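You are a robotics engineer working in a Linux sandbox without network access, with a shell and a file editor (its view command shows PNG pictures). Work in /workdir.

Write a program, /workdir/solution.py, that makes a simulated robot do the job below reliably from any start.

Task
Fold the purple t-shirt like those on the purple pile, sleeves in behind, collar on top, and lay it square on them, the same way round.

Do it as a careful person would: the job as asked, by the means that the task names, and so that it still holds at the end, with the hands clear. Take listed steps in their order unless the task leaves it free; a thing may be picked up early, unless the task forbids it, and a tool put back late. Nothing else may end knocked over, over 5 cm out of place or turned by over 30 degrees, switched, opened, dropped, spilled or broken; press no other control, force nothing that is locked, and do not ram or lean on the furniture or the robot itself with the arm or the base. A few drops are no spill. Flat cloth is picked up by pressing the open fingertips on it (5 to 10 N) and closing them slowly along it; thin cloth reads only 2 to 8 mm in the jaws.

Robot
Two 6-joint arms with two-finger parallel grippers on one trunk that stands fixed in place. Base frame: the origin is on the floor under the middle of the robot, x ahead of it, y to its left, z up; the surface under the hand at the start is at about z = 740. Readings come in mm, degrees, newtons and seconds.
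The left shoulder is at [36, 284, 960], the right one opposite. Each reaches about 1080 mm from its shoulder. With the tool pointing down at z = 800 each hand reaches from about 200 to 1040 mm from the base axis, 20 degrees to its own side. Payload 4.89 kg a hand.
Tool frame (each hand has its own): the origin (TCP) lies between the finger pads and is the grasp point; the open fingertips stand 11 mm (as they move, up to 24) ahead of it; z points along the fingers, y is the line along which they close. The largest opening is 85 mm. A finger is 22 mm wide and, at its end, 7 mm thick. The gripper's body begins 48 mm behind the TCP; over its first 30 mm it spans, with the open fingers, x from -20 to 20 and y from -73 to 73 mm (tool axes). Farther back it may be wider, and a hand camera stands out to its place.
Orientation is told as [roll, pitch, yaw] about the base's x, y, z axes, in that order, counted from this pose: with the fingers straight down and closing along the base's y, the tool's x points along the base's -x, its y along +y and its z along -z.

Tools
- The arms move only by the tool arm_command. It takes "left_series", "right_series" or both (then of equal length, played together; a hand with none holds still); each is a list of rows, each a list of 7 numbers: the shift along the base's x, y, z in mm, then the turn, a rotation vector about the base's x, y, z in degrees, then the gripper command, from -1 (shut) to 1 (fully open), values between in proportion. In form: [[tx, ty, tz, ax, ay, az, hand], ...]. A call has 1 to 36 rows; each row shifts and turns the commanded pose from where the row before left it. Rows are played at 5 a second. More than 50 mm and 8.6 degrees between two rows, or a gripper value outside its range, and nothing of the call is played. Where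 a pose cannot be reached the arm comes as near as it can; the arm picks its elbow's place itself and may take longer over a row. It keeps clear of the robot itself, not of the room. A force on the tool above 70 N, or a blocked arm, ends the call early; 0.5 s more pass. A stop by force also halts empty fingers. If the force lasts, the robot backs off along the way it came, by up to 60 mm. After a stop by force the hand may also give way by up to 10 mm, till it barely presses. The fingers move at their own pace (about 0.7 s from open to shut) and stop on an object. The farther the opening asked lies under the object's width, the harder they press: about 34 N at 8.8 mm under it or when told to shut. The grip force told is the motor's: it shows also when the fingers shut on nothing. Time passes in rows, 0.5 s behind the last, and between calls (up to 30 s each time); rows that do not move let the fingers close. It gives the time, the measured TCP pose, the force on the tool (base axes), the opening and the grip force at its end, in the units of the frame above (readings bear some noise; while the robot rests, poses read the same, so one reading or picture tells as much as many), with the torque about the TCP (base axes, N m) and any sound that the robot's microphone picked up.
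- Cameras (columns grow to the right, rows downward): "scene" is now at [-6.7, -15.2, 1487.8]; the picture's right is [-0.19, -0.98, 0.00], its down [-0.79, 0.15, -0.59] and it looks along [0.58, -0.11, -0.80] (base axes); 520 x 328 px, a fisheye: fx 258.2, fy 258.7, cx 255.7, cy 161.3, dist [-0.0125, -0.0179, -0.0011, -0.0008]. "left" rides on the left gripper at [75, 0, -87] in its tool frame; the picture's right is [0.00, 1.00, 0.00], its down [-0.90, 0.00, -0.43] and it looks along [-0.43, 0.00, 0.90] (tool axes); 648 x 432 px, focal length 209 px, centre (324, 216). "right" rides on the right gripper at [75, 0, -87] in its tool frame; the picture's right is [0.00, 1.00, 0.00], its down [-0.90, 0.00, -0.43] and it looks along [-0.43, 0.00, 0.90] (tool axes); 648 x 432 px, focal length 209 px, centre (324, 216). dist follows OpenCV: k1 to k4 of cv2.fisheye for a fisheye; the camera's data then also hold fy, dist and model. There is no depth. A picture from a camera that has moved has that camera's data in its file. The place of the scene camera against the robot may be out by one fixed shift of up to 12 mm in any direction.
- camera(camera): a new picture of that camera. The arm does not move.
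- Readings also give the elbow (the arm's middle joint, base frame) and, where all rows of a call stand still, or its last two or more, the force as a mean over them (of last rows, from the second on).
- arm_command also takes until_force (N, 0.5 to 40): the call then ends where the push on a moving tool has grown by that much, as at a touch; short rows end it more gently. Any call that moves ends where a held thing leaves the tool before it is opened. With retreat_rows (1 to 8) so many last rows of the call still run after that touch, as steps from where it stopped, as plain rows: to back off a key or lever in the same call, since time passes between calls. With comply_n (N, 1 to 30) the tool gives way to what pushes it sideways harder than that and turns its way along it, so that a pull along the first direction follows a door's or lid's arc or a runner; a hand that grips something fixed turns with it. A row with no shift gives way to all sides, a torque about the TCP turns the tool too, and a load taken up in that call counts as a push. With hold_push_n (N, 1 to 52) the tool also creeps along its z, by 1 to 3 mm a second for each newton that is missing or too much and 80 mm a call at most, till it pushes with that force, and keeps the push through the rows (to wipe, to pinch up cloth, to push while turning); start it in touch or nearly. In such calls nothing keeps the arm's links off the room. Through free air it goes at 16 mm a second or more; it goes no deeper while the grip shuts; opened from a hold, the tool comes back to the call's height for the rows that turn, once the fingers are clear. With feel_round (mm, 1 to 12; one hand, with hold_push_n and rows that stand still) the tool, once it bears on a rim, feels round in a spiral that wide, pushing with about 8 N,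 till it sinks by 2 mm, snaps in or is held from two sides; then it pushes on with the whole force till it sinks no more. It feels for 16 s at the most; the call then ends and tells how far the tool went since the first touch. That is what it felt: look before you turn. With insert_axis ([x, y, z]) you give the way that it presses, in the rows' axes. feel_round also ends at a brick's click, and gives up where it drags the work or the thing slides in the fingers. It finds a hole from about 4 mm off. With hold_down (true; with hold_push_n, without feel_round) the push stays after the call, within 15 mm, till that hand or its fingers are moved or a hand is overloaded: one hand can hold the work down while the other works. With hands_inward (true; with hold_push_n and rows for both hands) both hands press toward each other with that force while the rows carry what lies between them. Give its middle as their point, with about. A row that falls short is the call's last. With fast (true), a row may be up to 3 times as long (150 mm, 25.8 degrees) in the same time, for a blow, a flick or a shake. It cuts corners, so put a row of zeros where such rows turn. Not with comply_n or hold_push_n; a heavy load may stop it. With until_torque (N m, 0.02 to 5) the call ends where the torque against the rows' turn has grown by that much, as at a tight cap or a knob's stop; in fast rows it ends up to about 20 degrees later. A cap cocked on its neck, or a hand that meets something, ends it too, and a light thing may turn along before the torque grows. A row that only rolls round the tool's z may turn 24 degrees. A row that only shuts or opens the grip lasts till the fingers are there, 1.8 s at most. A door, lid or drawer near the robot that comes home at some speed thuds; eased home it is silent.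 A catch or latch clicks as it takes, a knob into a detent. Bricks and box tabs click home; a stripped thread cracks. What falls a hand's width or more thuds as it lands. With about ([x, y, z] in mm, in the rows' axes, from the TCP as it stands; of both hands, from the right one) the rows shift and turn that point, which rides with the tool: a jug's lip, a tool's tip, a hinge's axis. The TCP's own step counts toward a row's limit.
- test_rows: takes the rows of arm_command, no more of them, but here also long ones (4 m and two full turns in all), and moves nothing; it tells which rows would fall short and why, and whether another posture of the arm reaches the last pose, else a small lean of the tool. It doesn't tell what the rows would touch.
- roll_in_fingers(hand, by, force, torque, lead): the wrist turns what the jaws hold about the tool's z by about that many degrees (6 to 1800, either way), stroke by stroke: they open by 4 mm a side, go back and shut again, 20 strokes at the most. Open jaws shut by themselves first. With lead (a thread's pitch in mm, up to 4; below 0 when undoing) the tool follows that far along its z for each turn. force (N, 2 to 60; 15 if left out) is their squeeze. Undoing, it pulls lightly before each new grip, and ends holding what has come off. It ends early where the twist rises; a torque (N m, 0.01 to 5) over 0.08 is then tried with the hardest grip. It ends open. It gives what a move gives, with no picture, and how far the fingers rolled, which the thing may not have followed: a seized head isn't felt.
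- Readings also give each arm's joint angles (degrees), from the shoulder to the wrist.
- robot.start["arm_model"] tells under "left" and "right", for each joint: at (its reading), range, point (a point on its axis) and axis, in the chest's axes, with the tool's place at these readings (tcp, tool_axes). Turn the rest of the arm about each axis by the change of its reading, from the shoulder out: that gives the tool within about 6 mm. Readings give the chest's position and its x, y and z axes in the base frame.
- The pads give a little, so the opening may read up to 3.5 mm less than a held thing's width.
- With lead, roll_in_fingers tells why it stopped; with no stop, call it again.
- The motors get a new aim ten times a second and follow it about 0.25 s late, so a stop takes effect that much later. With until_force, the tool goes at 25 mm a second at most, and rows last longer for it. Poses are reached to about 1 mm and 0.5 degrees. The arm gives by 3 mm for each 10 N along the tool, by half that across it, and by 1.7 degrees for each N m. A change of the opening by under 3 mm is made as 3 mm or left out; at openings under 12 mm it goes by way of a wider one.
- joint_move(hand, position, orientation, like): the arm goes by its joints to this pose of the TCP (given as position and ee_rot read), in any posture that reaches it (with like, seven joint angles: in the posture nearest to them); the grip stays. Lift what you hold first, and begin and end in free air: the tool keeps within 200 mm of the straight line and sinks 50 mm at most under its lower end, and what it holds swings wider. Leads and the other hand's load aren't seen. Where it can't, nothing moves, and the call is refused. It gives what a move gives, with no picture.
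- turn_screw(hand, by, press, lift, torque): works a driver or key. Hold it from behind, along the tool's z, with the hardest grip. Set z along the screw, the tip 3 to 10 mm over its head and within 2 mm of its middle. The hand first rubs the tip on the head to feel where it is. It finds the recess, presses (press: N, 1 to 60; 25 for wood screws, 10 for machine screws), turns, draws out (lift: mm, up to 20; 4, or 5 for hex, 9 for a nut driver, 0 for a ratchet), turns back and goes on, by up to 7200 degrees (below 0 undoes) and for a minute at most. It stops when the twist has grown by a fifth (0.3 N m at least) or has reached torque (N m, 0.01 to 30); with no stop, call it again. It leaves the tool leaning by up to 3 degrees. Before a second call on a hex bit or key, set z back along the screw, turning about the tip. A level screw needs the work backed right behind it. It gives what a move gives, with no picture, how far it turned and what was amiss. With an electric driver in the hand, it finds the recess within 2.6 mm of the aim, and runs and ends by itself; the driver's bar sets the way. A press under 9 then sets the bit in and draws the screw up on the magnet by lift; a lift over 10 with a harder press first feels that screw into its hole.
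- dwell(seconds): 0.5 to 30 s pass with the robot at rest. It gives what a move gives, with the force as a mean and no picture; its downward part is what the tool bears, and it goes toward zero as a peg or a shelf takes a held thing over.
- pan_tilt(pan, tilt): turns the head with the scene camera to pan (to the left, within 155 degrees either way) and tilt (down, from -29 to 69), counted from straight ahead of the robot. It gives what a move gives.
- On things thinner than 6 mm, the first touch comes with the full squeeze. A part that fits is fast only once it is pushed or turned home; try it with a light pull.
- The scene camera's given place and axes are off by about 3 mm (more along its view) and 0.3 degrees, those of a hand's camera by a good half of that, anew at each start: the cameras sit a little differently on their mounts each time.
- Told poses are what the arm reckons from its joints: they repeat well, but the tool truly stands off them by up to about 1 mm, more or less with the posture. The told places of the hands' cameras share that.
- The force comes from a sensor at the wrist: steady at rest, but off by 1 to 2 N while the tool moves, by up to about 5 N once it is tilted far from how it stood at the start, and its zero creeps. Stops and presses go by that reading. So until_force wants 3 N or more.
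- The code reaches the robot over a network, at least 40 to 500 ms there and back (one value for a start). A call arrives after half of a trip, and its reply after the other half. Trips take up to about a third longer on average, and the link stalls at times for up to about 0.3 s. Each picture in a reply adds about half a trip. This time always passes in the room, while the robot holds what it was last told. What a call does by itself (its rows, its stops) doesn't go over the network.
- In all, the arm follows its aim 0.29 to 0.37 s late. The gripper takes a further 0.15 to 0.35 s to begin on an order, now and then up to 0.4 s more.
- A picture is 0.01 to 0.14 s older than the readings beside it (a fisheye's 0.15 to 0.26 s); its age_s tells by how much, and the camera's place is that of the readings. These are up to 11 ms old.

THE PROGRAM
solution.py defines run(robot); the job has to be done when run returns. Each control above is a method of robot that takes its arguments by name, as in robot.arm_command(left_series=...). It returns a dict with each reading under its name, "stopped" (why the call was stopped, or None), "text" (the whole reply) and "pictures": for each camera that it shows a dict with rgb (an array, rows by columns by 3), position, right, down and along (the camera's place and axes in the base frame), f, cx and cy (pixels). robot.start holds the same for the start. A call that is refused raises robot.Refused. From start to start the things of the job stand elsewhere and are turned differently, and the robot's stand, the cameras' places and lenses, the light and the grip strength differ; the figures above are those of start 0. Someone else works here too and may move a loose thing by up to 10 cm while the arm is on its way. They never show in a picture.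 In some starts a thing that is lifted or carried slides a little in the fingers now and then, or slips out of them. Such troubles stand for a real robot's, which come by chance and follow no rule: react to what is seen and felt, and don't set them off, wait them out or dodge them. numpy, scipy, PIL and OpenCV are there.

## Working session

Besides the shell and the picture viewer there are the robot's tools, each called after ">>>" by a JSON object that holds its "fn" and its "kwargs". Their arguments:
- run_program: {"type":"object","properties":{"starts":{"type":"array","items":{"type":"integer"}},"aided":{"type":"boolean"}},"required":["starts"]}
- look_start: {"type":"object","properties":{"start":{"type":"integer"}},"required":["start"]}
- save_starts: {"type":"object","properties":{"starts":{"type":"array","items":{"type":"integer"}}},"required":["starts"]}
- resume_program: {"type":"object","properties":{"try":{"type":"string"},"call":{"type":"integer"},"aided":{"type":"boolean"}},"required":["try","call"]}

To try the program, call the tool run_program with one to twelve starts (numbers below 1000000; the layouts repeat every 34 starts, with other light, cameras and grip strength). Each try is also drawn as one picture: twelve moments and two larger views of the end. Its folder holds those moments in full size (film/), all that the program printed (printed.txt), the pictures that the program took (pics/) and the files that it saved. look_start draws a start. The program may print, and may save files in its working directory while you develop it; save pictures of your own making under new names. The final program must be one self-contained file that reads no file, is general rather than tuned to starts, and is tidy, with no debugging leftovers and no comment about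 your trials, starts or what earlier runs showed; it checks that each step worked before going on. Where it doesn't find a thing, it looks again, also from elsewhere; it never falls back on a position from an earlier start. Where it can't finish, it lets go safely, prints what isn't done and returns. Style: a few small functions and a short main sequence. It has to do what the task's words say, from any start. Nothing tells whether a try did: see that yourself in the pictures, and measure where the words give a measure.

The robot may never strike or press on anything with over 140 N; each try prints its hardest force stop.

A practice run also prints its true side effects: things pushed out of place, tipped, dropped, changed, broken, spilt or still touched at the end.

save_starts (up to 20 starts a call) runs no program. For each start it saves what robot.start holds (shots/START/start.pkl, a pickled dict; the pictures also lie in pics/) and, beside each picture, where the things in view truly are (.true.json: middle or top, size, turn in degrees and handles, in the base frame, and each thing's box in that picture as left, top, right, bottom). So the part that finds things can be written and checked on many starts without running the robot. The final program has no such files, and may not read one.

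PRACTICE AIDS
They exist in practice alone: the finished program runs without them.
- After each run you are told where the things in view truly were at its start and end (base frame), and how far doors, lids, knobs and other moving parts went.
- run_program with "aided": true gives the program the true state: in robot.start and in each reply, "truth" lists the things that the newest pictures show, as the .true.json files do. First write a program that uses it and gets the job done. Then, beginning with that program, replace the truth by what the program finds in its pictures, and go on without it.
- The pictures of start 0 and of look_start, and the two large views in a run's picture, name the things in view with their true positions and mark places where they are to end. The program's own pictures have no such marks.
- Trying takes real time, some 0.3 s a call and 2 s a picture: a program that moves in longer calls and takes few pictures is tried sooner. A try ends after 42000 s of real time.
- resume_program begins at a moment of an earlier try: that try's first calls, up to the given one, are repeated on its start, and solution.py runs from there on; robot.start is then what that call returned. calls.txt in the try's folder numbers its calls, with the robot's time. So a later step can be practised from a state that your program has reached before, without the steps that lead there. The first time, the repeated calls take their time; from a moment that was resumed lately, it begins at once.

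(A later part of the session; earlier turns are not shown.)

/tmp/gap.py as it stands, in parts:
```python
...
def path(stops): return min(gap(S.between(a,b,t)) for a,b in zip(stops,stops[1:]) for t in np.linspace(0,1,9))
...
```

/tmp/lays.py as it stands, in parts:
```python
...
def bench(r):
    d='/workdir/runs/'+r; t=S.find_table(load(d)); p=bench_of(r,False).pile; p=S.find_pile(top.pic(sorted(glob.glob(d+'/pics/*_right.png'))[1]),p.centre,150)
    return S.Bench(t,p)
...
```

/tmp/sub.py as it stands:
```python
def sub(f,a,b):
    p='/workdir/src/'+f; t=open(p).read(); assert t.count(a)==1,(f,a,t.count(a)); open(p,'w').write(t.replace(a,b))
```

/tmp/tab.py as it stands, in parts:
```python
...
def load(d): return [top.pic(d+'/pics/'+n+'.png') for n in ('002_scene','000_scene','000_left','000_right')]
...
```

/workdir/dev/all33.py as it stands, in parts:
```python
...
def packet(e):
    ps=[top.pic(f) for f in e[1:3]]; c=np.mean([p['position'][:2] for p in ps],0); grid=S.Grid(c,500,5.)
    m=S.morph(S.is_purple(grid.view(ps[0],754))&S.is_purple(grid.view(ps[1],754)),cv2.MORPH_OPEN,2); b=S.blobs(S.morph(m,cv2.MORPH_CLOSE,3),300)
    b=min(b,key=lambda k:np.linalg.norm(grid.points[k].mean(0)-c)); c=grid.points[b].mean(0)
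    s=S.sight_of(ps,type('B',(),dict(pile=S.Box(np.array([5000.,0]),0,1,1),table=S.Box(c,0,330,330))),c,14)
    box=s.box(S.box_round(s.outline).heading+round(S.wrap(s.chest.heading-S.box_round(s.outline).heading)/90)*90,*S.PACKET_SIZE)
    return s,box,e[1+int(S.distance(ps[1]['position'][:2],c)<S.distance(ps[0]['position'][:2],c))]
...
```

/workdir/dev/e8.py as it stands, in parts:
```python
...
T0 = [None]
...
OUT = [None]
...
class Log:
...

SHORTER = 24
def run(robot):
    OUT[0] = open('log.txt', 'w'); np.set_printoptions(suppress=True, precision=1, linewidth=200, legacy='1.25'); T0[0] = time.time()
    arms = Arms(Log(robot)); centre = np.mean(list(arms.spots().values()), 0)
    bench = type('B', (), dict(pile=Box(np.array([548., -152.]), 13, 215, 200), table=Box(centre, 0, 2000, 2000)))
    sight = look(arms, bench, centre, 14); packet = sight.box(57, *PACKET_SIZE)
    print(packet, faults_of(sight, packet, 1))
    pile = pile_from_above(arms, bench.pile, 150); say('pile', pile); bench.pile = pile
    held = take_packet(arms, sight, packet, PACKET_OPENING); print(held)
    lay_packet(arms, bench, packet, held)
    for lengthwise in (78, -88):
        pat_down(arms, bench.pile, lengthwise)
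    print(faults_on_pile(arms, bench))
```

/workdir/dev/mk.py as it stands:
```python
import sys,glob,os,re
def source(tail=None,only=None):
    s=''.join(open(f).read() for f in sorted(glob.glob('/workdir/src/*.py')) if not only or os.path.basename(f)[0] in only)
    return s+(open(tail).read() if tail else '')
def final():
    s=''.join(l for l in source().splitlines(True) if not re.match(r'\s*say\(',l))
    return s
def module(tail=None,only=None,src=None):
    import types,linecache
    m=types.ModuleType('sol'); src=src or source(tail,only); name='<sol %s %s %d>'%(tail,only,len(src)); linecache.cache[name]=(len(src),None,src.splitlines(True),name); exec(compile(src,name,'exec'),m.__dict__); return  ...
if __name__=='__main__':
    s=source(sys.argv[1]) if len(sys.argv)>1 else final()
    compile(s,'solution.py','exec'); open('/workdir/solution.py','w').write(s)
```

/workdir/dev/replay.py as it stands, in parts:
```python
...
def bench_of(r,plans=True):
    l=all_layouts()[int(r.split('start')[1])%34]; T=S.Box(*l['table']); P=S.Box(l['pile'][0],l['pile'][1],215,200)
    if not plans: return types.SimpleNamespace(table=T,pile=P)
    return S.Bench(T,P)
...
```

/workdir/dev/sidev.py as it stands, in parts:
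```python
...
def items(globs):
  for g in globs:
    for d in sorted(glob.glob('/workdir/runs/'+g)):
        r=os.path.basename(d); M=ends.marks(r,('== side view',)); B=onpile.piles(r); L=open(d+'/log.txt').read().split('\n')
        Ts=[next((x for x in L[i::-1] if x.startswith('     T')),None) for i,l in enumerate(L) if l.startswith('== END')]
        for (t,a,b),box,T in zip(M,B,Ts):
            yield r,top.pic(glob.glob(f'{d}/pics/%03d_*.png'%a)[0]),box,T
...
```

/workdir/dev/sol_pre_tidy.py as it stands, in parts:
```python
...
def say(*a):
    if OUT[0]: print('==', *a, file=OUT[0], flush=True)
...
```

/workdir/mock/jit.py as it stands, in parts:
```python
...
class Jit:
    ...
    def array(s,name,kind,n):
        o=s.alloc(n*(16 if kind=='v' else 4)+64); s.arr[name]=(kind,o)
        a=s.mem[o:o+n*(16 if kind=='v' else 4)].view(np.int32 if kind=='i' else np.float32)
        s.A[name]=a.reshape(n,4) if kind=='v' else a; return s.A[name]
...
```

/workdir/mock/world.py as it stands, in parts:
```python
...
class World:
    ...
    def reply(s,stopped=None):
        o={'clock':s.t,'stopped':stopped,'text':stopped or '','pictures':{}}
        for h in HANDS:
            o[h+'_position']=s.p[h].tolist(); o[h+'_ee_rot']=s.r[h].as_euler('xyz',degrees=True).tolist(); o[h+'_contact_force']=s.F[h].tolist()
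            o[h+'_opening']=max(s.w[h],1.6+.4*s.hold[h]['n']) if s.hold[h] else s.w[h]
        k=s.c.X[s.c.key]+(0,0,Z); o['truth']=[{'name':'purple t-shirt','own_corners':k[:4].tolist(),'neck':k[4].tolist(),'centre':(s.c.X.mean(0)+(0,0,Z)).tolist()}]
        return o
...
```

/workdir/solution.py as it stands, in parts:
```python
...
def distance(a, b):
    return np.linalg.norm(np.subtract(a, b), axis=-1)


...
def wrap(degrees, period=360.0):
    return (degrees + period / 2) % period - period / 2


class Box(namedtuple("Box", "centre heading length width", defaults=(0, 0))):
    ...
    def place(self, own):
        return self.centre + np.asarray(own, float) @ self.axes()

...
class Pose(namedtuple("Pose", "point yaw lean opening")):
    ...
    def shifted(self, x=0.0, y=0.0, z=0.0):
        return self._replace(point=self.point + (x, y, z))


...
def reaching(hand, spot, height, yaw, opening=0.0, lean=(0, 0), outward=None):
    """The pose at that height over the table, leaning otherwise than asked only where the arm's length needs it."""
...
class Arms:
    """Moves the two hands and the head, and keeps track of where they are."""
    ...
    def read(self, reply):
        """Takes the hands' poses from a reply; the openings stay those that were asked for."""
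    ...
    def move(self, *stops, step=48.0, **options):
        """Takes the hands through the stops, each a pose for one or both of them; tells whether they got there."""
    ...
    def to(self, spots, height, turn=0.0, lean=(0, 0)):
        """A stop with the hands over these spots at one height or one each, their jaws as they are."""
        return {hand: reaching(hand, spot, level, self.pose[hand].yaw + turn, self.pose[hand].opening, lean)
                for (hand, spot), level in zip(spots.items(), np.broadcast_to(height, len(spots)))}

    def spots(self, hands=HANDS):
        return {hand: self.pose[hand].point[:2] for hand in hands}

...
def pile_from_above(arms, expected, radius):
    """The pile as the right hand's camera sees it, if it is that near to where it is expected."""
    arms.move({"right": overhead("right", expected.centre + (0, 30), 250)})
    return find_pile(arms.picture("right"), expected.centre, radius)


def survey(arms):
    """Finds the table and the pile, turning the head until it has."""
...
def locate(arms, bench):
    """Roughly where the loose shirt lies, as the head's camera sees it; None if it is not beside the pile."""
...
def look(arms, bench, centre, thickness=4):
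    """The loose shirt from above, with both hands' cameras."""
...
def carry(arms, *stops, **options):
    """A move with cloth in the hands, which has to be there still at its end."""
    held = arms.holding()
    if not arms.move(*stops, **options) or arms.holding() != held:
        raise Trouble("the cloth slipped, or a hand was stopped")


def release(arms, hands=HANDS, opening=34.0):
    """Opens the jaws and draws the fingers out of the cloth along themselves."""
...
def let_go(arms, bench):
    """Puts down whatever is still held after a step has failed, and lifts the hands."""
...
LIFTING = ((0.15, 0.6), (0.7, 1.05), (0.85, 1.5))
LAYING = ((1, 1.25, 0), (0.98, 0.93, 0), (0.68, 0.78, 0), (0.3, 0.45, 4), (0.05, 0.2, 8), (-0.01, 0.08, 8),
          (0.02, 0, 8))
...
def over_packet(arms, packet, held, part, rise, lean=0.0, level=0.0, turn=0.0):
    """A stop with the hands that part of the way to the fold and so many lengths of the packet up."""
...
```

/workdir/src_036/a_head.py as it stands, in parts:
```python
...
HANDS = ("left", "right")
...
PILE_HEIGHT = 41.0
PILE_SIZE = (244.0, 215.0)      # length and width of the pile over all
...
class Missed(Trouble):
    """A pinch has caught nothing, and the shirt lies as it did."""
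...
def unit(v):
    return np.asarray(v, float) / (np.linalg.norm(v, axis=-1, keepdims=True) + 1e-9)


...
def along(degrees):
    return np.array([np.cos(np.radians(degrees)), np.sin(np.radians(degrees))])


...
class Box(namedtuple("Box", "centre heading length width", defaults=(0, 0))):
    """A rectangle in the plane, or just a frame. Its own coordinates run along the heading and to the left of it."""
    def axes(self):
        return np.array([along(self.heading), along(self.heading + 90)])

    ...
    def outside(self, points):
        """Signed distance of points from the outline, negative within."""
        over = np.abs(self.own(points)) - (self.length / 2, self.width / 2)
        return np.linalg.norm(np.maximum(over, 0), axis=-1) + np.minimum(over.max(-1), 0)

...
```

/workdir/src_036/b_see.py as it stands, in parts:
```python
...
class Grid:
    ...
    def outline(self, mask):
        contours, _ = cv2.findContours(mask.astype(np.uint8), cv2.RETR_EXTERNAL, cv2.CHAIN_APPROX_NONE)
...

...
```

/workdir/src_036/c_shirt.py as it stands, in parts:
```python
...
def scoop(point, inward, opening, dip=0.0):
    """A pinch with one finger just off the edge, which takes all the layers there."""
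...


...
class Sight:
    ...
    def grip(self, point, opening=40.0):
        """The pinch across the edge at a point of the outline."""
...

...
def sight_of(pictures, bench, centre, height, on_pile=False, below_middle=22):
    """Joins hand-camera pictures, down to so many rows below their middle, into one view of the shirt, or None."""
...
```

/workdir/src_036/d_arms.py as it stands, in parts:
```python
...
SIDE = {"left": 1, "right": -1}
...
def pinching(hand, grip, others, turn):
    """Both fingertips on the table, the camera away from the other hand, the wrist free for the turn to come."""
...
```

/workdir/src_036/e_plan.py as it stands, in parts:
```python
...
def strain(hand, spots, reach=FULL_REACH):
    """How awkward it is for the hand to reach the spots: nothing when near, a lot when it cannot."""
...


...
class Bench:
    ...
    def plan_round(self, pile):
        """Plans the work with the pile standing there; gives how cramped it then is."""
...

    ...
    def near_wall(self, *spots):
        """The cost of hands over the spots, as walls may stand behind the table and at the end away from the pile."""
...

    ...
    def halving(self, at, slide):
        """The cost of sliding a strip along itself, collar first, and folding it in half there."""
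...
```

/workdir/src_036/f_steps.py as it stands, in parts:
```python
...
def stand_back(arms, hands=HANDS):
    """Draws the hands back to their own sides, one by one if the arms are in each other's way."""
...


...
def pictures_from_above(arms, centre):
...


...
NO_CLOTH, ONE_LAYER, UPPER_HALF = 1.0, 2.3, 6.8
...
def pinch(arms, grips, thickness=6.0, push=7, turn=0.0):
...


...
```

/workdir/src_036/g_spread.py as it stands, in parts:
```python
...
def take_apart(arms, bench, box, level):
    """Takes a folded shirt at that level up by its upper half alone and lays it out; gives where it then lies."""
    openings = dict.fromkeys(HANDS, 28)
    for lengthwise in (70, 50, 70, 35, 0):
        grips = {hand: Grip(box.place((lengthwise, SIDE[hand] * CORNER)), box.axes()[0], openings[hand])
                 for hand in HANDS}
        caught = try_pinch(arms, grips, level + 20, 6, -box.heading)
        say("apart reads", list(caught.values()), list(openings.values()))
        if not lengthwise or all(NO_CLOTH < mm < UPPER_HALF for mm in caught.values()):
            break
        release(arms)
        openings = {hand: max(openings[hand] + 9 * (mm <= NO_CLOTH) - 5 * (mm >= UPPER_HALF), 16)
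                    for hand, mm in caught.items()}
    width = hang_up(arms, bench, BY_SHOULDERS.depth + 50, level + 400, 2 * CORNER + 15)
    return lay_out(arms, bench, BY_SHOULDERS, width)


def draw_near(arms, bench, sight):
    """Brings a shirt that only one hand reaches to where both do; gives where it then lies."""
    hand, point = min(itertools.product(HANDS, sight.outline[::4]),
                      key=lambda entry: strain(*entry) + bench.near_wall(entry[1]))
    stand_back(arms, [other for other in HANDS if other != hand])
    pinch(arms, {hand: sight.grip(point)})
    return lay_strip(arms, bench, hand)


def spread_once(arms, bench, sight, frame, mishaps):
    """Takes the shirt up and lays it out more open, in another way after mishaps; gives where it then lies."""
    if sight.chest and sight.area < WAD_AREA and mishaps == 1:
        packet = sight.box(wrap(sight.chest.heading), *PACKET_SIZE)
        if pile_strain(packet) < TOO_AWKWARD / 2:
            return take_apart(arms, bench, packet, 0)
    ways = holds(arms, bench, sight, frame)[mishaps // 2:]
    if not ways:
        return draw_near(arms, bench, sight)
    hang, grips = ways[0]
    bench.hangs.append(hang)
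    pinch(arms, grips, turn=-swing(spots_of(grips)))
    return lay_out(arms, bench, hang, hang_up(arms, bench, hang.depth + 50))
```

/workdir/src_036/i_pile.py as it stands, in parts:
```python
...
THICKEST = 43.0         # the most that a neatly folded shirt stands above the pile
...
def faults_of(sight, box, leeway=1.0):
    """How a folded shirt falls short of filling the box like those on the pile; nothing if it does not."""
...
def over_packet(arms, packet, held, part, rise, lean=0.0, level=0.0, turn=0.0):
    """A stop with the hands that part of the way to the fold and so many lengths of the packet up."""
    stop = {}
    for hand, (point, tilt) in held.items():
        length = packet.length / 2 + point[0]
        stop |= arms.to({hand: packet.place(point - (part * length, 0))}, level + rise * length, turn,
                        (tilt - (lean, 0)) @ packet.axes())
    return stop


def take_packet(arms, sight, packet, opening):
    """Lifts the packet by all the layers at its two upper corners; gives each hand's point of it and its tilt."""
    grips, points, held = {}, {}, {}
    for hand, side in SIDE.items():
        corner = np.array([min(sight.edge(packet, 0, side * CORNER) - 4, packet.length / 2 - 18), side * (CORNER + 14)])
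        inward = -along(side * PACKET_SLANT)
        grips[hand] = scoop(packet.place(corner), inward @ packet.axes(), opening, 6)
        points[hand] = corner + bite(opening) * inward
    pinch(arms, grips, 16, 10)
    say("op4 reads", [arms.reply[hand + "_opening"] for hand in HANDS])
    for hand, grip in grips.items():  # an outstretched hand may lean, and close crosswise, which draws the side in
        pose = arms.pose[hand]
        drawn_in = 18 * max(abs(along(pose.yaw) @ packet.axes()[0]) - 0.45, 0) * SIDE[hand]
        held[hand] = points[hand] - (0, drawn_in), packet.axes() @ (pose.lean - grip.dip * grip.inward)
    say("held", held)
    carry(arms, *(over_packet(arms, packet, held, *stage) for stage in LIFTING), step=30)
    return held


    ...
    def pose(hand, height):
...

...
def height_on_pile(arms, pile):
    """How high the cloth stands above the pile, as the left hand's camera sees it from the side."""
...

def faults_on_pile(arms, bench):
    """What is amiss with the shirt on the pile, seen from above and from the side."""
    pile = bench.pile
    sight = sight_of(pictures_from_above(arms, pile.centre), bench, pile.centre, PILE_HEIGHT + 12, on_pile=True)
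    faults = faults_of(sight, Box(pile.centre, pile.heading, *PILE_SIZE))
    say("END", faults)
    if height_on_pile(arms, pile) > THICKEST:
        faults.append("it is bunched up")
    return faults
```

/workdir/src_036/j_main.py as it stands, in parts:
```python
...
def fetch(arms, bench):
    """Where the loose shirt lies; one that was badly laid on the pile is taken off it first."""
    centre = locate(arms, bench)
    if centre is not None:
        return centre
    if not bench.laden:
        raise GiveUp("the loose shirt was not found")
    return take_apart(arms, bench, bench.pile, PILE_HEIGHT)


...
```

View /tmp/m.png

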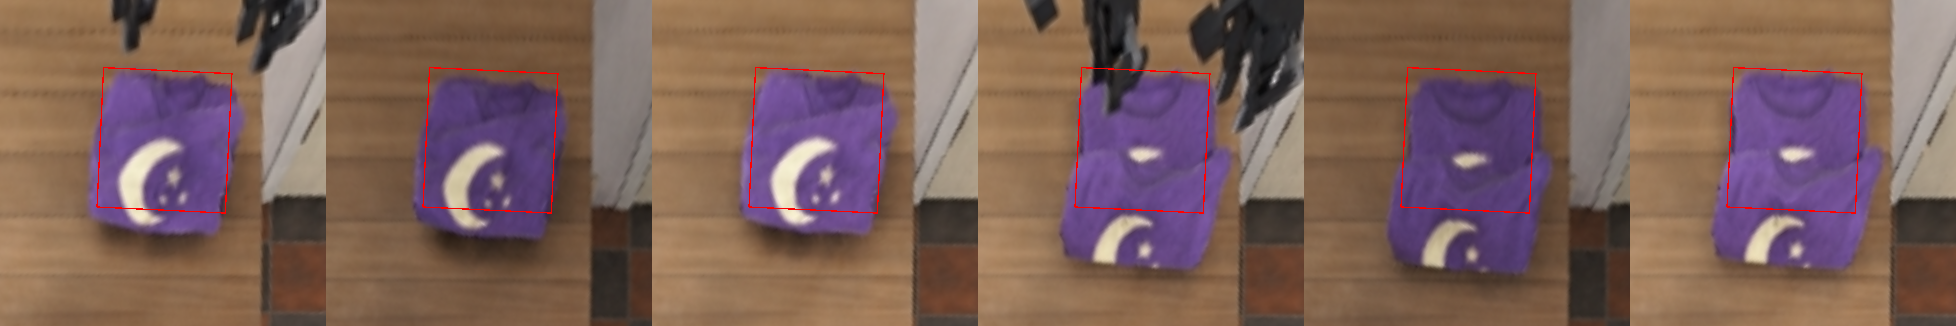

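```bash
cd /workdir; grep -n "class Missed\|class Trouble\|class GiveUp\|PILE_SIZE\|FOLDED_SIZE =" src/*.py | head; cat /tmp/sub.py; cat > /tmp/ed37.py <<'E'
import sys; sys.path.insert(0,'/tmp')
from sub import sub
sub('i_pile.py','(tilt - (lean, 0)) @ packet.axes())','(tilt - lean) * packet.axes()[0])')
sub('i_pile.py','packet.axes() @ (pose.lean - grip.dip * grip.inward)','(pose.lean - grip.dip * grip.inward) @ packet.axes()[0]')
sub('i_pile.py',"gives each hand's point of it and its tilt.","gives each hand's point and forward tilt.")
sub('i_pile.py','''def faults_on_pile(arms, bench):
    """What is amiss with the shirt on the pile, seen from above and from the side."""
    pile = bench.pile
    sight = sight_of(pictures_from_above(arms, pile.centre), bench, pile.centre, PILE_HEIGHT + 12, on_pile=True)
    faults = faults_of(sight, Box(pile.centre, pile.heading, *PILE_SIZE))
    say("END", faults)
    if height_on_pile(arms, pile) > THICKEST:
        faults.append("it is bunched up")
    return faults
''','''def look_at_pile(arms, bench):
    """The pile with the shirt on it from above, and the box that the pile alone fills."""
    pile = bench.pile
    sight = sight_of(pictures_from_above(arms, pile.centre), bench, pile.centre, PILE_HEIGHT + 12, on_pile=True)
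    return sight, Box(pile.centre, pile.heading, *PILE_SIZE)


def faults_on_pile(arms, bench):
    """What is amiss with the shirt on the pile, seen from above and from the side."""
    faults = faults_of(*look_at_pile(arms, bench))
    say("END", faults)
    if height_on_pile(arms, bench.pile) > THICKEST:
        faults.append("it is bunched up")
    return faults


def take_off_pile(arms, bench):
    """Takes a badly laid shirt off the pile, by its overhang if there is room for a pinch; gives where it then lies."""
    sight, box = look_at_pile(arms, bench)
    overhang = box.outside(sight.outline) if sight else np.zeros(1)
    say("overhang", overhang.max())
    if overhang.max() <= 45:
        return take_apart(arms, bench, bench.pile, PILE_HEIGHT)
    return draw_near(arms, bench, sight, sight.outline[overhang > max(45, overhang.max() - 15)], 30)
''')
sub('j_main.py','    return take_apart(arms, bench, bench.pile, PILE_HEIGHT)','    return take_off_pile(arms, bench)')
sub('g_spread.py','''def draw_near(arms, bench, sight):
    """Brings a shirt that only one hand reaches to where both do; gives where it then lies."""
    hand, point = min(itertools.product(HANDS, sight.outline[::4]),
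                      key=lambda entry: strain(*entry) + bench.near_wall(entry[1]))
    stand_back(arms, [other for other in HANDS if other != hand])
    pinch(arms, {hand: sight.grip(point)})
''','''def draw_near(arms, bench, sight, points, thickness=6.0):
    """Brings the shirt, by one of these points of its edge, to where both hands reach it; gives where it then lies."""
    hand, point = min(itertools.product(HANDS, points), key=lambda entry: strain(*entry) + bench.near_wall(entry[1]))
    stand_back(arms, [other for other in HANDS if other != hand])
    pinch(arms, {hand: sight.grip(point)}, thickness)
''')
sub('g_spread.py','return draw_near(arms, bench, sight)\n','return draw_near(arms, bench, sight, sight.outline[::4])\n')
sub('g_spread.py','for lengthwise in (70, 50, 70, 35, 0):','for lengthwise in (70, 50, 70, 35, 0, -45):')
sub('g_spread.py','''        if not lengthwise or all(NO_CLOTH < mm < UPPER_HALF for mm in caught.values()):
            break
''','''        will_do = lengthwise <= 0 and max(caught.values()) > NO_CLOTH
        if will_do or all(NO_CLOTH < mm < UPPER_HALF for mm in caught.values()):
            break
''')
sub('g_spread.py','''                    for hand, mm in caught.items()}
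    width =''','''                    for hand, mm in caught.items()}
    else:
        raise Missed("the folded shirt could not be pinched")
    width =''')
E
python3 /tmp/ed37.py; diff -r src src_036 | head -120
```

```text
src/a_head.py:20:PILE_SIZE = (244.0, 215.0)      # length and width of the pile over all
src/a_head.py:21:FOLDED_SIZE = (215.0, 200.0)    # of its top shirt without the collar, as a camera sees it
src/a_head.py:27:class Trouble(Exception):
src/a_head.py:31:class Missed(Trouble):
src/a_head.py:35:class GiveUp(Exception):
src/i_pile.py:148:    faults = faults_of(sight, Box(pile.centre, pile.heading, *PILE_SIZE))
def sub(f,a,b):
    p='/workdir/src/'+f; t=open(p).read(); assert t.count(a)==1,(f,a,t.count(a)); open(p,'w').write(t.replace(a,b))
diff -r src/g_spread.py src_036/g_spread.py
104c104
<     for lengthwise in (70, 50, 70, 35, 0, -45):
---
>     for lengthwise in (70, 50, 70, 35, 0):
109,110c109
<         will_do = lengthwise <= 0 and max(caught.values()) > NO_CLOTH
<         if will_do or all(NO_CLOTH < mm < UPPER_HALF for mm in caught.values()):
---
>         if not lengthwise or all(NO_CLOTH < mm < UPPER_HALF for mm in caught.values()):
115,116d113
<     else:
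<         raise Missed("the folded shirt could not be pinched")
121,123c118,121
< def draw_near(arms, bench, sight, points, thickness=6.0):
<     """Brings the shirt, by one of these points of its edge, to where both hands reach it; gives where it then lies."""
<     hand, point = min(itertools.product(HANDS, points), key=lambda entry: strain(*entry) + bench.near_wall(entry[1]))
---
> def draw_near(arms, bench, sight):
>     """Brings a shirt that only one hand reaches to where both do; gives where it then lies."""
>     hand, point = min(itertools.product(HANDS, sight.outline[::4]),
>                       key=lambda entry: strain(*entry) + bench.near_wall(entry[1]))
125c123
<     pinch(arms, {hand: sight.grip(point)}, thickness)
---
>     pinch(arms, {hand: sight.grip(point)})
137c135
<         return draw_near(arms, bench, sight, sight.outline[::4])
---
>         return draw_near(arms, bench, sight)
diff -r src/i_pile.py src_036/i_pile.py
64c64
<                         (tilt - lean) * packet.axes()[0])
---
>                         (tilt - (lean, 0)) @ packet.axes())
69c69
<     """Lifts the packet by all the layers at its two upper corners; gives each hand's point and forward tilt."""
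---
>     """Lifts the packet by all the layers at its two upper corners; gives each hand's point of it and its tilt."""
81c81
<         held[hand] = points[hand] - (0, drawn_in), (pose.lean - grip.dip * grip.inward) @ packet.axes()[0]
---
>         held[hand] = points[hand] - (0, drawn_in), packet.axes() @ (pose.lean - grip.dip * grip.inward)
144,150d143
< def look_at_pile(arms, bench):
<     """The pile with the shirt on it from above, and the box that the pile alone fills."""
<     pile = bench.pile
<     sight = sight_of(pictures_from_above(arms, pile.centre), bench, pile.centre, PILE_HEIGHT + 12, on_pile=True)
<     return sight, Box(pile.centre, pile.heading, *PILE_SIZE)
< 
< 
153c146,148
<     faults = faults_of(*look_at_pile(arms, bench))
---
>     pile = bench.pile
>     sight = sight_of(pictures_from_above(arms, pile.centre), bench, pile.centre, PILE_HEIGHT + 12, on_pile=True)
>     faults = faults_of(sight, Box(pile.centre, pile.heading, *PILE_SIZE))
155c150
<     if height_on_pile(arms, bench.pile) > THICKEST:
---
>     if height_on_pile(arms, pile) > THICKEST:
158,167d152
< 
< 
< def take_off_pile(arms, bench):
<     """Takes a badly laid shirt off the pile, by its overhang if there is room for a pinch; gives where it then lies."""
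<     sight, box = look_at_pile(arms, bench)
<     overhang = box.outside(sight.outline) if sight else np.zeros(1)
<     say("overhang", overhang.max())
<     if overhang.max() <= 45:
<         return take_apart(arms, bench, bench.pile, PILE_HEIGHT)
<     return draw_near(arms, bench, sight, sight.outline[overhang > max(45, overhang.max() - 15)], 30)
diff -r src/j_main.py src_036/j_main.py
27c27
<     return take_off_pile(arms, bench)
---
>     return take_apart(arms, bench, bench.pile, PILE_HEIGHT)
```

```bash
cd /workdir; python3 - <<'E'
t=open('dev/e8.py').read(); head=t[:t.index('SHORTER = 24')]
open('dev/e9.py','w').write(head+'''
def run(robot):
    OUT[0] = open('log.txt', 'w'); np.set_printoptions(suppress=True, precision=1, linewidth=200, legacy='1.25'); T0[0] = time.time()
    arms = Arms(Log(robot)); bench = survey(arms); say('pile', bench.pile)
    packet = Box(np.array([576., 309.]), 72.9, 231, 222)
    goal = Box(bench.pile.place((-8, 0)), bench.pile.heading, 231, 222); turn = wrap(goal.heading - packet.heading)
    for name, tilt in (('old', (18, -23)), ('new', (18, 0))):
        say(name)
        held = {'left': (np.array([62., 80.]), np.zeros(2)), 'right': (np.array([61., -78.]), np.array(tilt, float))}
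        def over(box, yaws, part, rise, lean=0.0, level=0.0):
            return {hand: reaching(hand, box.place(p - (part * (box.length / 2 + p[0]), 0)), level + rise * (box.length / 2 + p[0]), yaw, 0.0, (t - (lean, 0)) @ box.axes())
                    for (hand, (p, t)), yaw in zip(held.items(), yaws)}
        yaws = np.array([7.9, 16.8])
        say('up', arms.move(over(packet, yaws, *LIFTING[-1])))
        stops = [over(goal, yaws + turn, *stage, PILE_HEIGHT + 16) for stage in LAYING]
        say('over', arms.move(stops[0], step=35))
        say('lay', arms.move(*stops, step=25), [distance(arms.pose[h].point, stops[-1][h].point) for h in HANDS])
        say(arms.reply['text'][:600].replace('\\n', ' | '))
        arms.move(stops[0]); stand_back(arms)
    try:
        sight = look(arms, bench, locate(arms, bench))
        hand, point = min(itertools.product(HANDS, sight.outline[::4]), key=lambda e: strain(*e) + strain(e[0], bench.pile.centre) + bench.near_wall(e[1]))
        stand_back(arms, [o for o in HANDS if o != hand]); pinch(arms, {hand: sight.grip(point)})
        near = bench.pile.place((-70, 0))
        carry(arms, arms.to(arms.spots([hand]), 300), arms.to({hand: near + (0, 150)}, 600), arms.to({hand: near}, 600))
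        carry(arms, arms.to({hand: near}, 330), arms.to({hand: near + (-40, 0)}, 200), arms.to({hand: near + (30, 0)}, 90), step=30)
        release(arms, [hand]); bench.laden = True
        say('locate', locate(arms, bench))
        centre = take_off_pile(arms, bench); say('taken', centre)
        sight = look(arms, bench, centre); say('area', sight.area, 'gap', bench.pile.outside(sight.points).min())
        say('pile', pile_from_above(arms, bench.pile, 150))
    except Trouble as trouble:
        say('TROUBLE', trouble); let_go(arms, bench)
''')
E
python3 dev/mk.py dev/e9.py; python3 -c "import ast;ast.parse(open('/workdir/solution.py').read())"
```

```text
(no output)
```

>>> {"fn": "resume_program", "kwargs": {"try": "036_start424", "call": 2}}

```text
start 424: the program ran to its end; ended at 111 s after 48 calls; force stops 0; side effects: none; picture: runs/037_start424/film.png
truly, at the start (base frame, mm): purple t-shirt middle [602.0, 261.0, 766.0], its own corners (two of the hem, then the upper outer ends) [[536.0, 337.0, 742.0], [605.0, 186.0, 742.0], [629.0, 199.0, 756.0], [607.0, 339.0, 741.0]], the middle of its top edge [680.0, 164.0, 748.0], 20% lying open; folded purple t-shirt middle [632.0, -68.0, 771.0], turned -94.0 degrees; folded purple t-shirt middle [642.0, -68.0, 750.0], turned -96.0 degrees
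truly, at the end (base frame, mm): purple t-shirt middle [679.0, 407.0, 763.0], its own corners (two of the hem, then the upper outer ends) [[614.0, 359.0, 743.0], [606.0, 288.0, 744.0], [729.0, 362.0, 741.0], [645.0, 516.0, 745.0]], the middle of its top edge [809.0, 496.0, 743.0], 31% lying open; folded purple t-shirt middle [633.0, -68.0, 771.0], turned -94.0 degrees; folded purple t-shirt middle [642.0, -68.0, 750.0], turned -96.0 degrees
```

```bash
cd /workdir; cut -c1-420 runs/037_start424/log.txt
```

```text
#0 start t=1.6 real=0 l(585 478 1070|-0 0 0|F 0 0 -0|o 85.3) r(559 -46 1004|0 0 0|F 0 0 0|o 85.3) 
#1 pan_ti  t=2.6 real=1 l(585 478 1070|-0 0 0|F -0 -0 -0|o 85.3) r(559 -46 1004|0 0 0|F 0 0 0|o 85.3) 
#2 camera scene
#3 arm_co  t=4.3 real=2 l(440 450 1182|-0 -0 0|F -0 0 -0|o 85.3) r(559 -46 1004|0 0 0|F 0 -0 -1|o 85.3) 
#4 arm_co  t=7.4 real=4 l(440 450 1182|-0 0 0|F -0 1 -0|o 85.3) r(625 -48 1013|-0 0 90|F -1 -0 0|o 85.3) 
#5 camera right
== pile Box(centre=array([632.6, -69.8]), heading=-5.5430599284319335, length=212.95517535045153, width=196.5441947907524)
== old
#6 arm_co  t=17.9 real=17 l(473 248 1028|0 -0 8|F -0 -0 0|o 0.0) r(614 197 1024|2 -29 16|F -1 -2 -1|o 0.0) 
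== up True
#7 arm_co  t=20.8 real=19 l(515 32 1040|0 0 -67|F -1 -0 -1|o 0.0) r(496 -127 1036|2 -29 -62|F -0 2 -1|o 0.0) 
     ! left hand out of reach, approached as far as the arm can: row 11 (row 11: the arm would meet the other arm; short by 11.0 mm and 3.0 degrees)
== over True
#8 arm_co  t=21.6 real=20 l(516 27 1041|0 0 -69|F -0 -0 -0|o 0.0) r(496 -126 1036|2 -29 -62|F -0 2 -1|o 0.0) 
     ! left hand out of reach, approached as far as the arm can: row 1 (row 1: the arm would meet the other arm; short by 5.0 mm and 2.0 degrees)
== lay False [283.310656608331, 280.1204785149858]
== clock: 21.6 | left_position: [516.1, 27.3, 1041.1] | left_ee_rot: [0.1, 0.2, -68.8] | left_contact_force: [-0.2, -0.1, -0.3] | left_ft_torque: [0.02, -0.03, 0.0] | left_opening: 0.0 | left_gripper_force: 25.9 | left_joint angles: [27.9, 14.3, 0.0, 88.7, 103.0, 90.2, -40.9] | left_elbow: [150.1, 364.9, 1372.0] | left hand out of reach, approached as far as the arm can: row 1 (row 1: the arm would meet the other arm
#9 arm_co  t=22.5 real=20 l(516 26 1041|-0 -0 -69|F -0 -0 -1|o 0.0) r(496 -127 1037|2 -30 -62|F 0 2 -2|o 0.0) 
     ! left hand out of reach, approached as far as the arm can: row 1 (row 1: the arm would meet the other arm; short by 4.0 mm and 1.0 degrees)
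#10 arm_co  t=25.1 real=22 l(440 450 1182|-0 0 -0|F -0 -0 -0|o 85.3) r(440 -450 1182|1 0 0|F 0 -0 -0|o 84.8) 
== new
#11 arm_co  t=29.6 real=25 l(474 247 1028|0 0 8|F -1 -1 -0|o 0.0) r(623 195 1025|15 -10 15|F -0 -2 -1|o 0.0) 
== up True
#12 arm_co  t=32.5 real=26 l(518 22 1041|0 0 -70|F -1 0 0|o 0.0) r(495 -135 1039|15 -10 -63|F -0 0 -1|o 0.0) 
== over True
#13 arm_co  t=36.3 real=29 l(694 5 819|-8 3 -71|F -0 0 -0|o 0.0) r(671 -152 818|8 -6 -62|F -1 -0 -0|o 0.0) 
== lay True [0.6509155747507269, 1.1523897605967146]
== clock: 36.3 | left_position: [693.7, 4.6, 819.4] | left_ee_rot: [-7.5, 3.0, -71.0] | left_contact_force: [-0.5, 0.3, -0.1] | left_ft_torque: [-0.01, -0.08, 0.02] | left_opening: 0.0 | left_gripper_force: 25.5 | left_joint angles: [22.2, 49.1, 0.0, 65.9, 107.4, 87.3, -48.7] | left_elbow: [354.9, 291.9, 1238.0] | right_position: [671.0, -152.2, 817.7] | right_ee_rot: [8.3, -5.7, -62.0] | right_contact_force: [-0.8, 
#14 arm_co  t=38.4 real=30 l(517 22 1041|-0 0 -70|F 0 0 0|o 0.0) r(495 -134 1039|15 -10 -63|F 0 -1 -0|o 0.0) 
#15 arm_co  t=41.0 real=32 l(440 450 1182|-0 -0 0|F -0 -0 0|o 84.8) r(440 -450 1182|-0 0 0|F -0 0 -1|o 85.3) 
#16 camera scene
#17 arm_co  t=44.7 real=34 l(617 374 1191|0 0 -90|F 0 -0 -0|o 84.8) r(616 113 1192|-2 -1 90|F -0 -1 -0|o 85.3) 
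#18 camera left
#19 camera right
#20 arm_co  t=48.3 real=38 l(617 374 1191|0 0 -90|F 0 0 0|o 84.8) r(440 -450 1182|0 -0 -0|F -0 0 -0|o 85.3) 
#21 arm_co  t=52.4 real=43 l(599 159 770|-0 0 20|F 0 -0 1|o 40.3) r(440 -450 1182|-0 -0 -0|F -0 0 -0|o 85.3) 
#22 arm_co  t=54.4 real=64 l(600 159 767|0 -0 20|F 0 2 7|o 3.6) r(440 -450 1182|-0 -0 -0|F 0 -0 -1|o 85.3) 
#23 arm_co  t=59.5 real=104 l(558 -59 1358|-13 -9 21|F -1 -0 0|o 3.6) r(440 -450 1182|0 -0 -0|F -1 0 -1|o 85.3) 
#24 arm_co  t=64.8 real=151 l(592 -63 853|-0 0 20|F -1 -1 1|o 3.6) r(440 -450 1182|-0 -0 -0|F -0 0 -1|o 85.3) 
#25 arm_co  t=66.1 real=166 l(592 -64 853|0 -0 20|F 0 -0 1|o 33.6) r(440 -450 1182|-0 -0 -0|F 0 0 -1|o 85.3) 
#26 arm_co  t=67.3 real=178 l(591 -64 968|0 0 20|F -0 -1 0|o 33.6) r(440 -450 1182|-0 -0 -0|F 0 0 -1|o 85.3) 
#27 camera scene
#28 arm_co  t=71.0 real=189 l(440 450 1182|-0 -0 -0|F -0 -0 1|o 85.3) r(440 -450 1182|-0 -0 -0|F -1 -0 -1|o 85.3) 
#29 pan_ti  t=72.5 real=190 l(440 450 1182|-0 -0 -0|F -0 -0 0|o 85.3) r(440 -450 1182|-0 -0 -0|F -1 0 -1|o 85.3) 
#30 camera scene
#31 arm_co  t=73.5 real=192 l(441 449 1182|0 0 0|F -0 -0 0|o 85.3) r(440 -450 1182|-0 -0 -0|F -1 -0 -1|o 85.3) 
#32 pan_ti  t=75.5 real=193 l(441 449 1182|0 0 0|F -0 -0 -0|o 85.3) r(441 -450 1182|-0 -0 -0|F -1 -0 -1|o 85.3) 
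#33 camera scene
== locate None
#34 arm_co  t=78.7 real=195 l(633 60 1192|-0 0 -90|F -1 0 0|o 85.3) r(633 -200 1194|0 0 90|F -0 -0 0|o 85.3) 
#35 camera left
#36 camera right
== overhang 57.741360855291504
#37 arm_co  t=82.0 real=198 l(633 60 1192|-0 0 -90|F -0 -0 0|o 85.3) r(440 -451 1181|0 -0 -0|F 0 0 -0|o 85.3) 
#38 arm_co  t=84.7 real=210 l(479 -52 795|0 0 -116|F -4 -0 7|o 40.7) r(441 -450 1181|0 -0 -0|F -0 0 -1|o 85.3) 
#39 arm_co  t=90.9 real=307 l(480 -51 778|0 0 -116|F -2 -1 4|o 2.7) r(440 -450 1180|0 -0 -0|F 0 0 0|o 85.3) 
#40 arm_co  t=99.1 real=377 l(592 268 855|0 1 -116|F -1 0 0|o 2.7) r(440 -450 1180|0 -0 -0|F 0 0 -1|o 85.3) 
#41 arm_co  t=100.4 real=387 l(548 191 775|-0 0 -116|F 0 0 0|o 2.7) r(440 -450 1180|0 -0 -0|F 0 0 -0|o 85.3) 
#42 arm_co  t=101.8 real=397 l(548 191 775|-0 0 -116|F -0 0 0|o 33.6) r(440 -450 1180|0 -0 -0|F 0 -0 -1|o 85.3) 
#43 arm_co  t=103.1 real=401 l(548 191 890|0 -0 -116|F -0 -0 -0|o 33.6) r(440 -450 1180|0 0 -0|F -0 1 -1|o 85.3) 
== taken [673.  407.5]
#44 arm_co  t=107.6 real=404 l(673 536 1192|0 0 -90|F -1 0 0|o 85.3) r(628 227 1192|-16 -13 92|F -0 -2 -1|o 85.3) 
#45 camera left
#46 camera right
== area 53112.5 gap 127.75774655805726
#47 arm_co  t=110.8 real=408 l(673 536 1192|0 0 -90|F -0 -0 0|o 85.3) r(633 -38 1011|0 -0 90|F 0 -0 0|o 85.3) 
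#48 camera right
== pile Box(centre=array([632.9, -69.8]), heading=-6.230830121097524, length=213.9682851464971, width=196.8613575405804)
```

View /workdir/runs/037_start424/film.png

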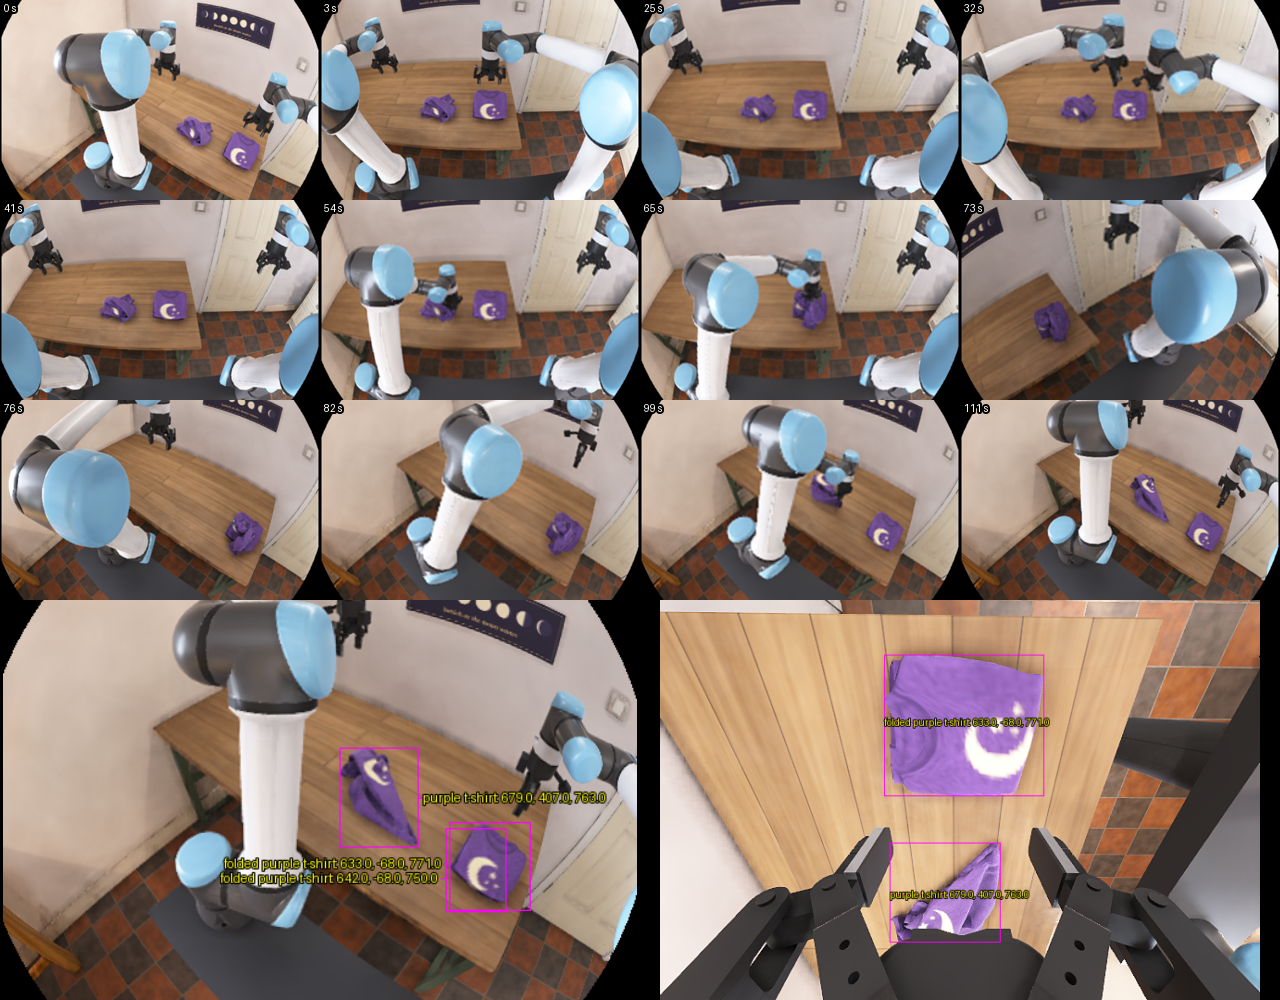

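```bash
cd /workdir; sed -n '/^def fold_in_half/,$p' src/h_fold.py; grep -n "def \|^[A-Z_, ]* =" src/h_fold.py; cat dev/layouts.py | head -40
```

```text
def fold_in_half(arms, bench, place, side, deeper):
    """Takes the strip by its shoulders, sleeves and all, and turns them over on to the hem; gives the packet's box."""
    sight = look(arms, bench, place.place((230, 0)), 8)
    strip = strip_of(sight, place)
    slide = min(SLIDES, key=lambda slide: bench.halving(lambda *own: strip.place(own), slide))
    slid, fold, grips, held = strip.moved((slide, 0)), (strip.length - OVERLAP) / 2, {}, {}
    for hand, way in zip(HANDS, (-1, 1)):
        grips[hand], held[hand] = shoulder_grip(sight, strip, way, 48 if way == side else 44, deeper)
    pinch(arms, grips, 10, 9)
    say("slide", slide, "held", held, "op3 reads", {hand: arms.reply[hand + "_opening"] for hand in HANDS}, "op2 side", HANDS[side > 0])

    def stop(frame, part, height, lean=0, mirrored=0):
        poses = {}
        for hand, (a, b) in held.items():
            spot, turn = frame.place((fold + part * (a - fold), b)), 2 * mirrored * SHOULDER_SLANT * SIDE[hand]
            poses |= arms.to({hand: spot}, height, turn, (lean, SPLAY * SIDE[hand]) @ frame.axes())
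        return poses

    carry(arms, stop(strip, 0.95, 65), stop(slid, 0.94, 70), stop(slid, 0.6, 110), stop(slid, 0, 115), step=40)
    hem = hem_of(arms, bench, slid)
    carry(arms, stop(hem, -0.6, 90, 15, 0.7), stop(hem, -0.92, 62, 25, 1), stop(hem, -1, 48, 25, 1), step=40)
    release(arms, opening=24)
    return Box(hem.place((PACKET_SIZE[0] / 2, 0)), hem.heading + 180, *PACKET_SIZE)
5:NECK_LINE, HEM_LINE = 108, 119  # from the shirt's middle to the pinches for the first side
6:STRIP_SIZE = (460.0, 207.0)     # of the shirt with both sides folded in
7:OVERLAP = 12                    # by how much the collar is laid beyond the hem
8:SHOULDER_SLANT = 30             # of the jaws that hold the strip's shoulders; mirrored, it tips the collar over
9:SPLAY = 7                       # by how much those hands lean apart, so that a camera can pass between them
12:def side_grips(sight, frame, side, deeper):
31:def fold_line(bench, sight, frame, leeway, deeper):
46:def fold_first_side(arms, bench, side, grips):
66:def crease_of(sight, place, side):
80:def open_side(sight, crease, side, leeway):
96:def turn_over(arms, line, side, grips, ends):
110:def fold_second_side(arms, bench, place, side, deeper):
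126:def strip_of(sight, place):
136:def shoulder_grip(sight, strip, way, opening, deeper):
144:def hem_of(arms, bench, expected):
157:def fold_in_half(arms, bench, place, side, deeper):
168:    def stop(frame, part, height, lean=0, mirrored=0):
import sys,pickle,os;sys.path[:0]=['/workdir/dev','/workdir/mock']
from world import *
def all_layouts():
    f='/workdir/dev/layouts.pkl'
    if not os.path.exists(f):
        L=[]
        for n in range(34):
            st,P,tee,T=layout(n); L.append(dict(table=tuple(T),pile=tuple(P[0]),tee=tee))
        pickle.dump(L,open(f,'wb'))
    return pickle.load(open(f,'rb'))
def px(p,k=7.): p=np.asarray(p,float); return np.stack([(1100-p[...,1])/k,(1500-p[...,0])/k],-1).astype(np.int32)
def canvas(l,k=7.):
    im=np.full((int(1600/k),int(1950/k),3),255,np.uint8); T=S0.Box(*l['table']); P=S0.Box(*l['pile'])
    cv2.fillPoly(im,[px(T.corners(),k)],(170,210,240)); cv2.fillPoly(im,[px(P.corners(),k)],(180,60,150)); cv2.line(im,px(P.centre,k),px(P.place((122,0)),k),(255,255,255),1)
    for h,c in zip(HANDS,((255,0,0),(0,0,255))):
        for r in(300,895,1035): cv2.circle(im,px(S0.BASE[h],k),int(r/k),c,1)
    return im
if __name__=='__main__':
    ims=[]
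    for n,l in enumerate(all_layouts()):
        im=canvas(l); cv2.fillPoly(im,[px(np.array(l['tee']['corners'])[:,:2])],(220,150,200)); ims.append(im); P=S0.Box(*l['pile'])
        print(n,np.round(P.centre),round(P.heading),'L far/near',[round(np.linalg.norm(P.place(q)-S0.BASE['left'])) for q in((95,80),(-95,80))],'R',[round(np.linalg.norm(P.place(q)-S0.BASE['right'])) for q in((95,-80),(-95,-80))])
    cv2.imwrite('/tmp/m.png',mont(ims,7,None,range(34)))
```

```bash
cd /workdir; python3 dev/mk.py; cat > /tmp/cases.py <<'E'
import sys; sys.path[:0]=['/tmp','/workdir/dev','/workdir/mock','/workdir']
import numpy as np,solution as S,pickle
from replay import bench_of
from multiprocessing import Pool
def one(n):
    b=bench_of('x_start%d'%n)
    if b.park: b.plan_round(b.park)
    least=min(c for c,_ in b.plans.values()); out=[]
    for k,(c,f) in b.plans.items():
        if c>least+4: continue
        slide=min(S.SLIDES,key=lambda s:b.halving(lambda *o:f.place(o),s))
        for shift in (0,25):
            c0=f.place((slide+112,0)); c0=c0+shift*S.unit(c0)
            kb=S.Box(c0,S.wrap(f.heading+180),228,210); grips={}
            for hand,side in S.SIDE.items():
                grips[hand]=S.scoop(kb.place((96,side*96)),-S.along(side*25)@kb.axes(),64,6)
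            P={h:S.pinching(h,g,[grips[o].spot for o in grips if o!=h],0) for h,g in grips.items()}
            tilt=[(P[h].lean-6*grips[h].inward)@kb.axes().T for h in S.HANDS]
            out.append((n,[round(float(v)) for v in (*kb.centre,kb.heading,*b.dock.centre,S.wrap(b.dock.heading))],np.round(tilt).tolist()))
    return out
if __name__=='__main__':
    R=sum(Pool(2).map(one,range(34)),[]); pickle.dump(R,open('/tmp/cases.pkl','wb'))
    for r in R:
        if np.abs(r[2]).max()>5: print(r)
    print(len(R))
E
time python3 /tmp/cases.py
```

```text
(2, [623, 161, 60, 473, -192, 4], [[0.0, 0.0], [2.0, -7.0]])
(6, [791, 84, -40, 610, -174, -48], [[1.0, 6.0], [0.0, 0.0]])
(6, [713, 137, 50, 610, -174, -48], [[0.0, 0.0], [15.0, 4.0]])
(6, [737, 142, 50, 610, -174, -48], [[0.0, 0.0], [20.0, 3.0]])
(6, [822, 33, 40, 610, -174, -48], [[0.0, 0.0], [22.0, 2.0]])
(6, [847, 34, 40, 610, -174, -48], [[0.0, 0.0], [27.0, -1.0]])
(13, [682, 186, 40, 461, -62, -44], [[0.0, 0.0], [12.0, 6.0]])
(13, [706, 193, 40, 461, -62, -44], [[0.0, 0.0], [18.0, 7.0]])
(16, [552, 274, 70, 632, -68, -4], [[0.0, 0.0], [8.0, -17.0]])
(16, [574, 285, 70, 632, -68, -4], [[0.0, 0.0], [13.0, -21.0]])
(19, [818, 172, -60, 469, -7, -6], [[-1.0, 9.0], [0.0, 0.0]])
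(19, [560, 303, 70, 469, -7, -6], [[0.0, 0.0], [15.0, -21.0]])
(19, [582, 315, 70, 469, -7, -6], [[0.0, 0.0], [21.0, -23.0]])
(20, [676, 122, 50, 711, -196, 2], [[0.0, 0.0], [7.0, 3.0]])
(32, [751, -124, -50, 453, -485, -38], [[20.0, -2.0], [0.0, 0.0]])
(32, [776, -128, -50, 453, -485, -38], [[26.0, 1.0], [0.0, 0.0]])
(32, [652, -259, -40, 453, -485, -38], [[17.0, -8.0], [0.0, 0.0]])
(32, [675, -268, -40, 453, -485, -38], [[23.0, -7.0], [0.0, 0.0]])
216
real	4m19.979s
user	8m0.156s
sys	0m21.635s
```

```bash
cd /workdir; python3 - <<'E'
import pickle,numpy as np
R=[(r[0],r[1]) for r in pickle.load(open('/tmp/cases.pkl','rb')) if np.abs(r[2]).max()>5]
R+=[(19,[640,250,58,469,-7,-6]),(9,[680,230,57,548,-152,13]),(13,[680,230,57,461,-62,-44]),(6,[680,230,57,610,-174,-48]),(32,[680,230,57,453,-485,-38])]
t=open('dev/e8.py').read(); head=t[:t.index('SHORTER = 24')]
open('dev/e10.py','w').write(head+'CASES = '+repr(R)+'''
def run(robot):
    OUT[0] = open('log.txt', 'w'); np.set_printoptions(suppress=True, precision=1, linewidth=200, legacy='1.25'); T0[0] = time.time()
    arms = Arms(Log(robot))
    for n, c in CASES:
        stand_back(arms)
        packet = Box(np.array(c[:2], float), c[2], 228, 210); pile = Box(np.array(c[3:5], float), c[5])
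        grips = {h: scoop(packet.place((96, s * 96)), -along(s * 25) @ packet.axes(), 64, 6) for h, s in SIDE.items()}
        P = {h: pinching(h, g, [grips[o].spot for o in grips if o != h], 0) for h, g in grips.items()}
        ok = [arms.move({h: reaching(h, p.point[:2], 160, p.yaw, 9) for h, p in P.items()}, {h: p.shifted(z=70)._replace(opening=9) for h, p in P.items()})]
        held = {h: (np.array([60., 80 * s]), (P[h].lean - 6 * grips[h].inward) @ packet.axes()[0]) for h, s in SIDE.items()}
        ok.append(arms.move(*(over_packet(arms, packet, held, *stage) for stage in LIFTING)))
        goal = Box(pile.place((-8, 0)), pile.heading, 228, 210); turn = wrap(goal.heading - packet.heading)
        stops = [over_packet(arms, goal, held, *stage, PILE_HEIGHT + 16, turn) for stage in LAYING]
        ok.append(arms.move(stops[0])); ok.append(arms.move(*stops))
        say('CASE', n, c, [round(held[h][1]) for h in HANDS], ok, [round(distance(arms.pose[h].point, stops[-1][h].point)) for h in HANDS])
        arms.move({h: arms.pose[h].shifted(z=120) for h in HANDS})
''')
E
python3 dev/mk.py dev/e10.py; python3 -c "import ast;ast.parse(open('/workdir/solution.py').read())"
```

```text
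(no output)
```

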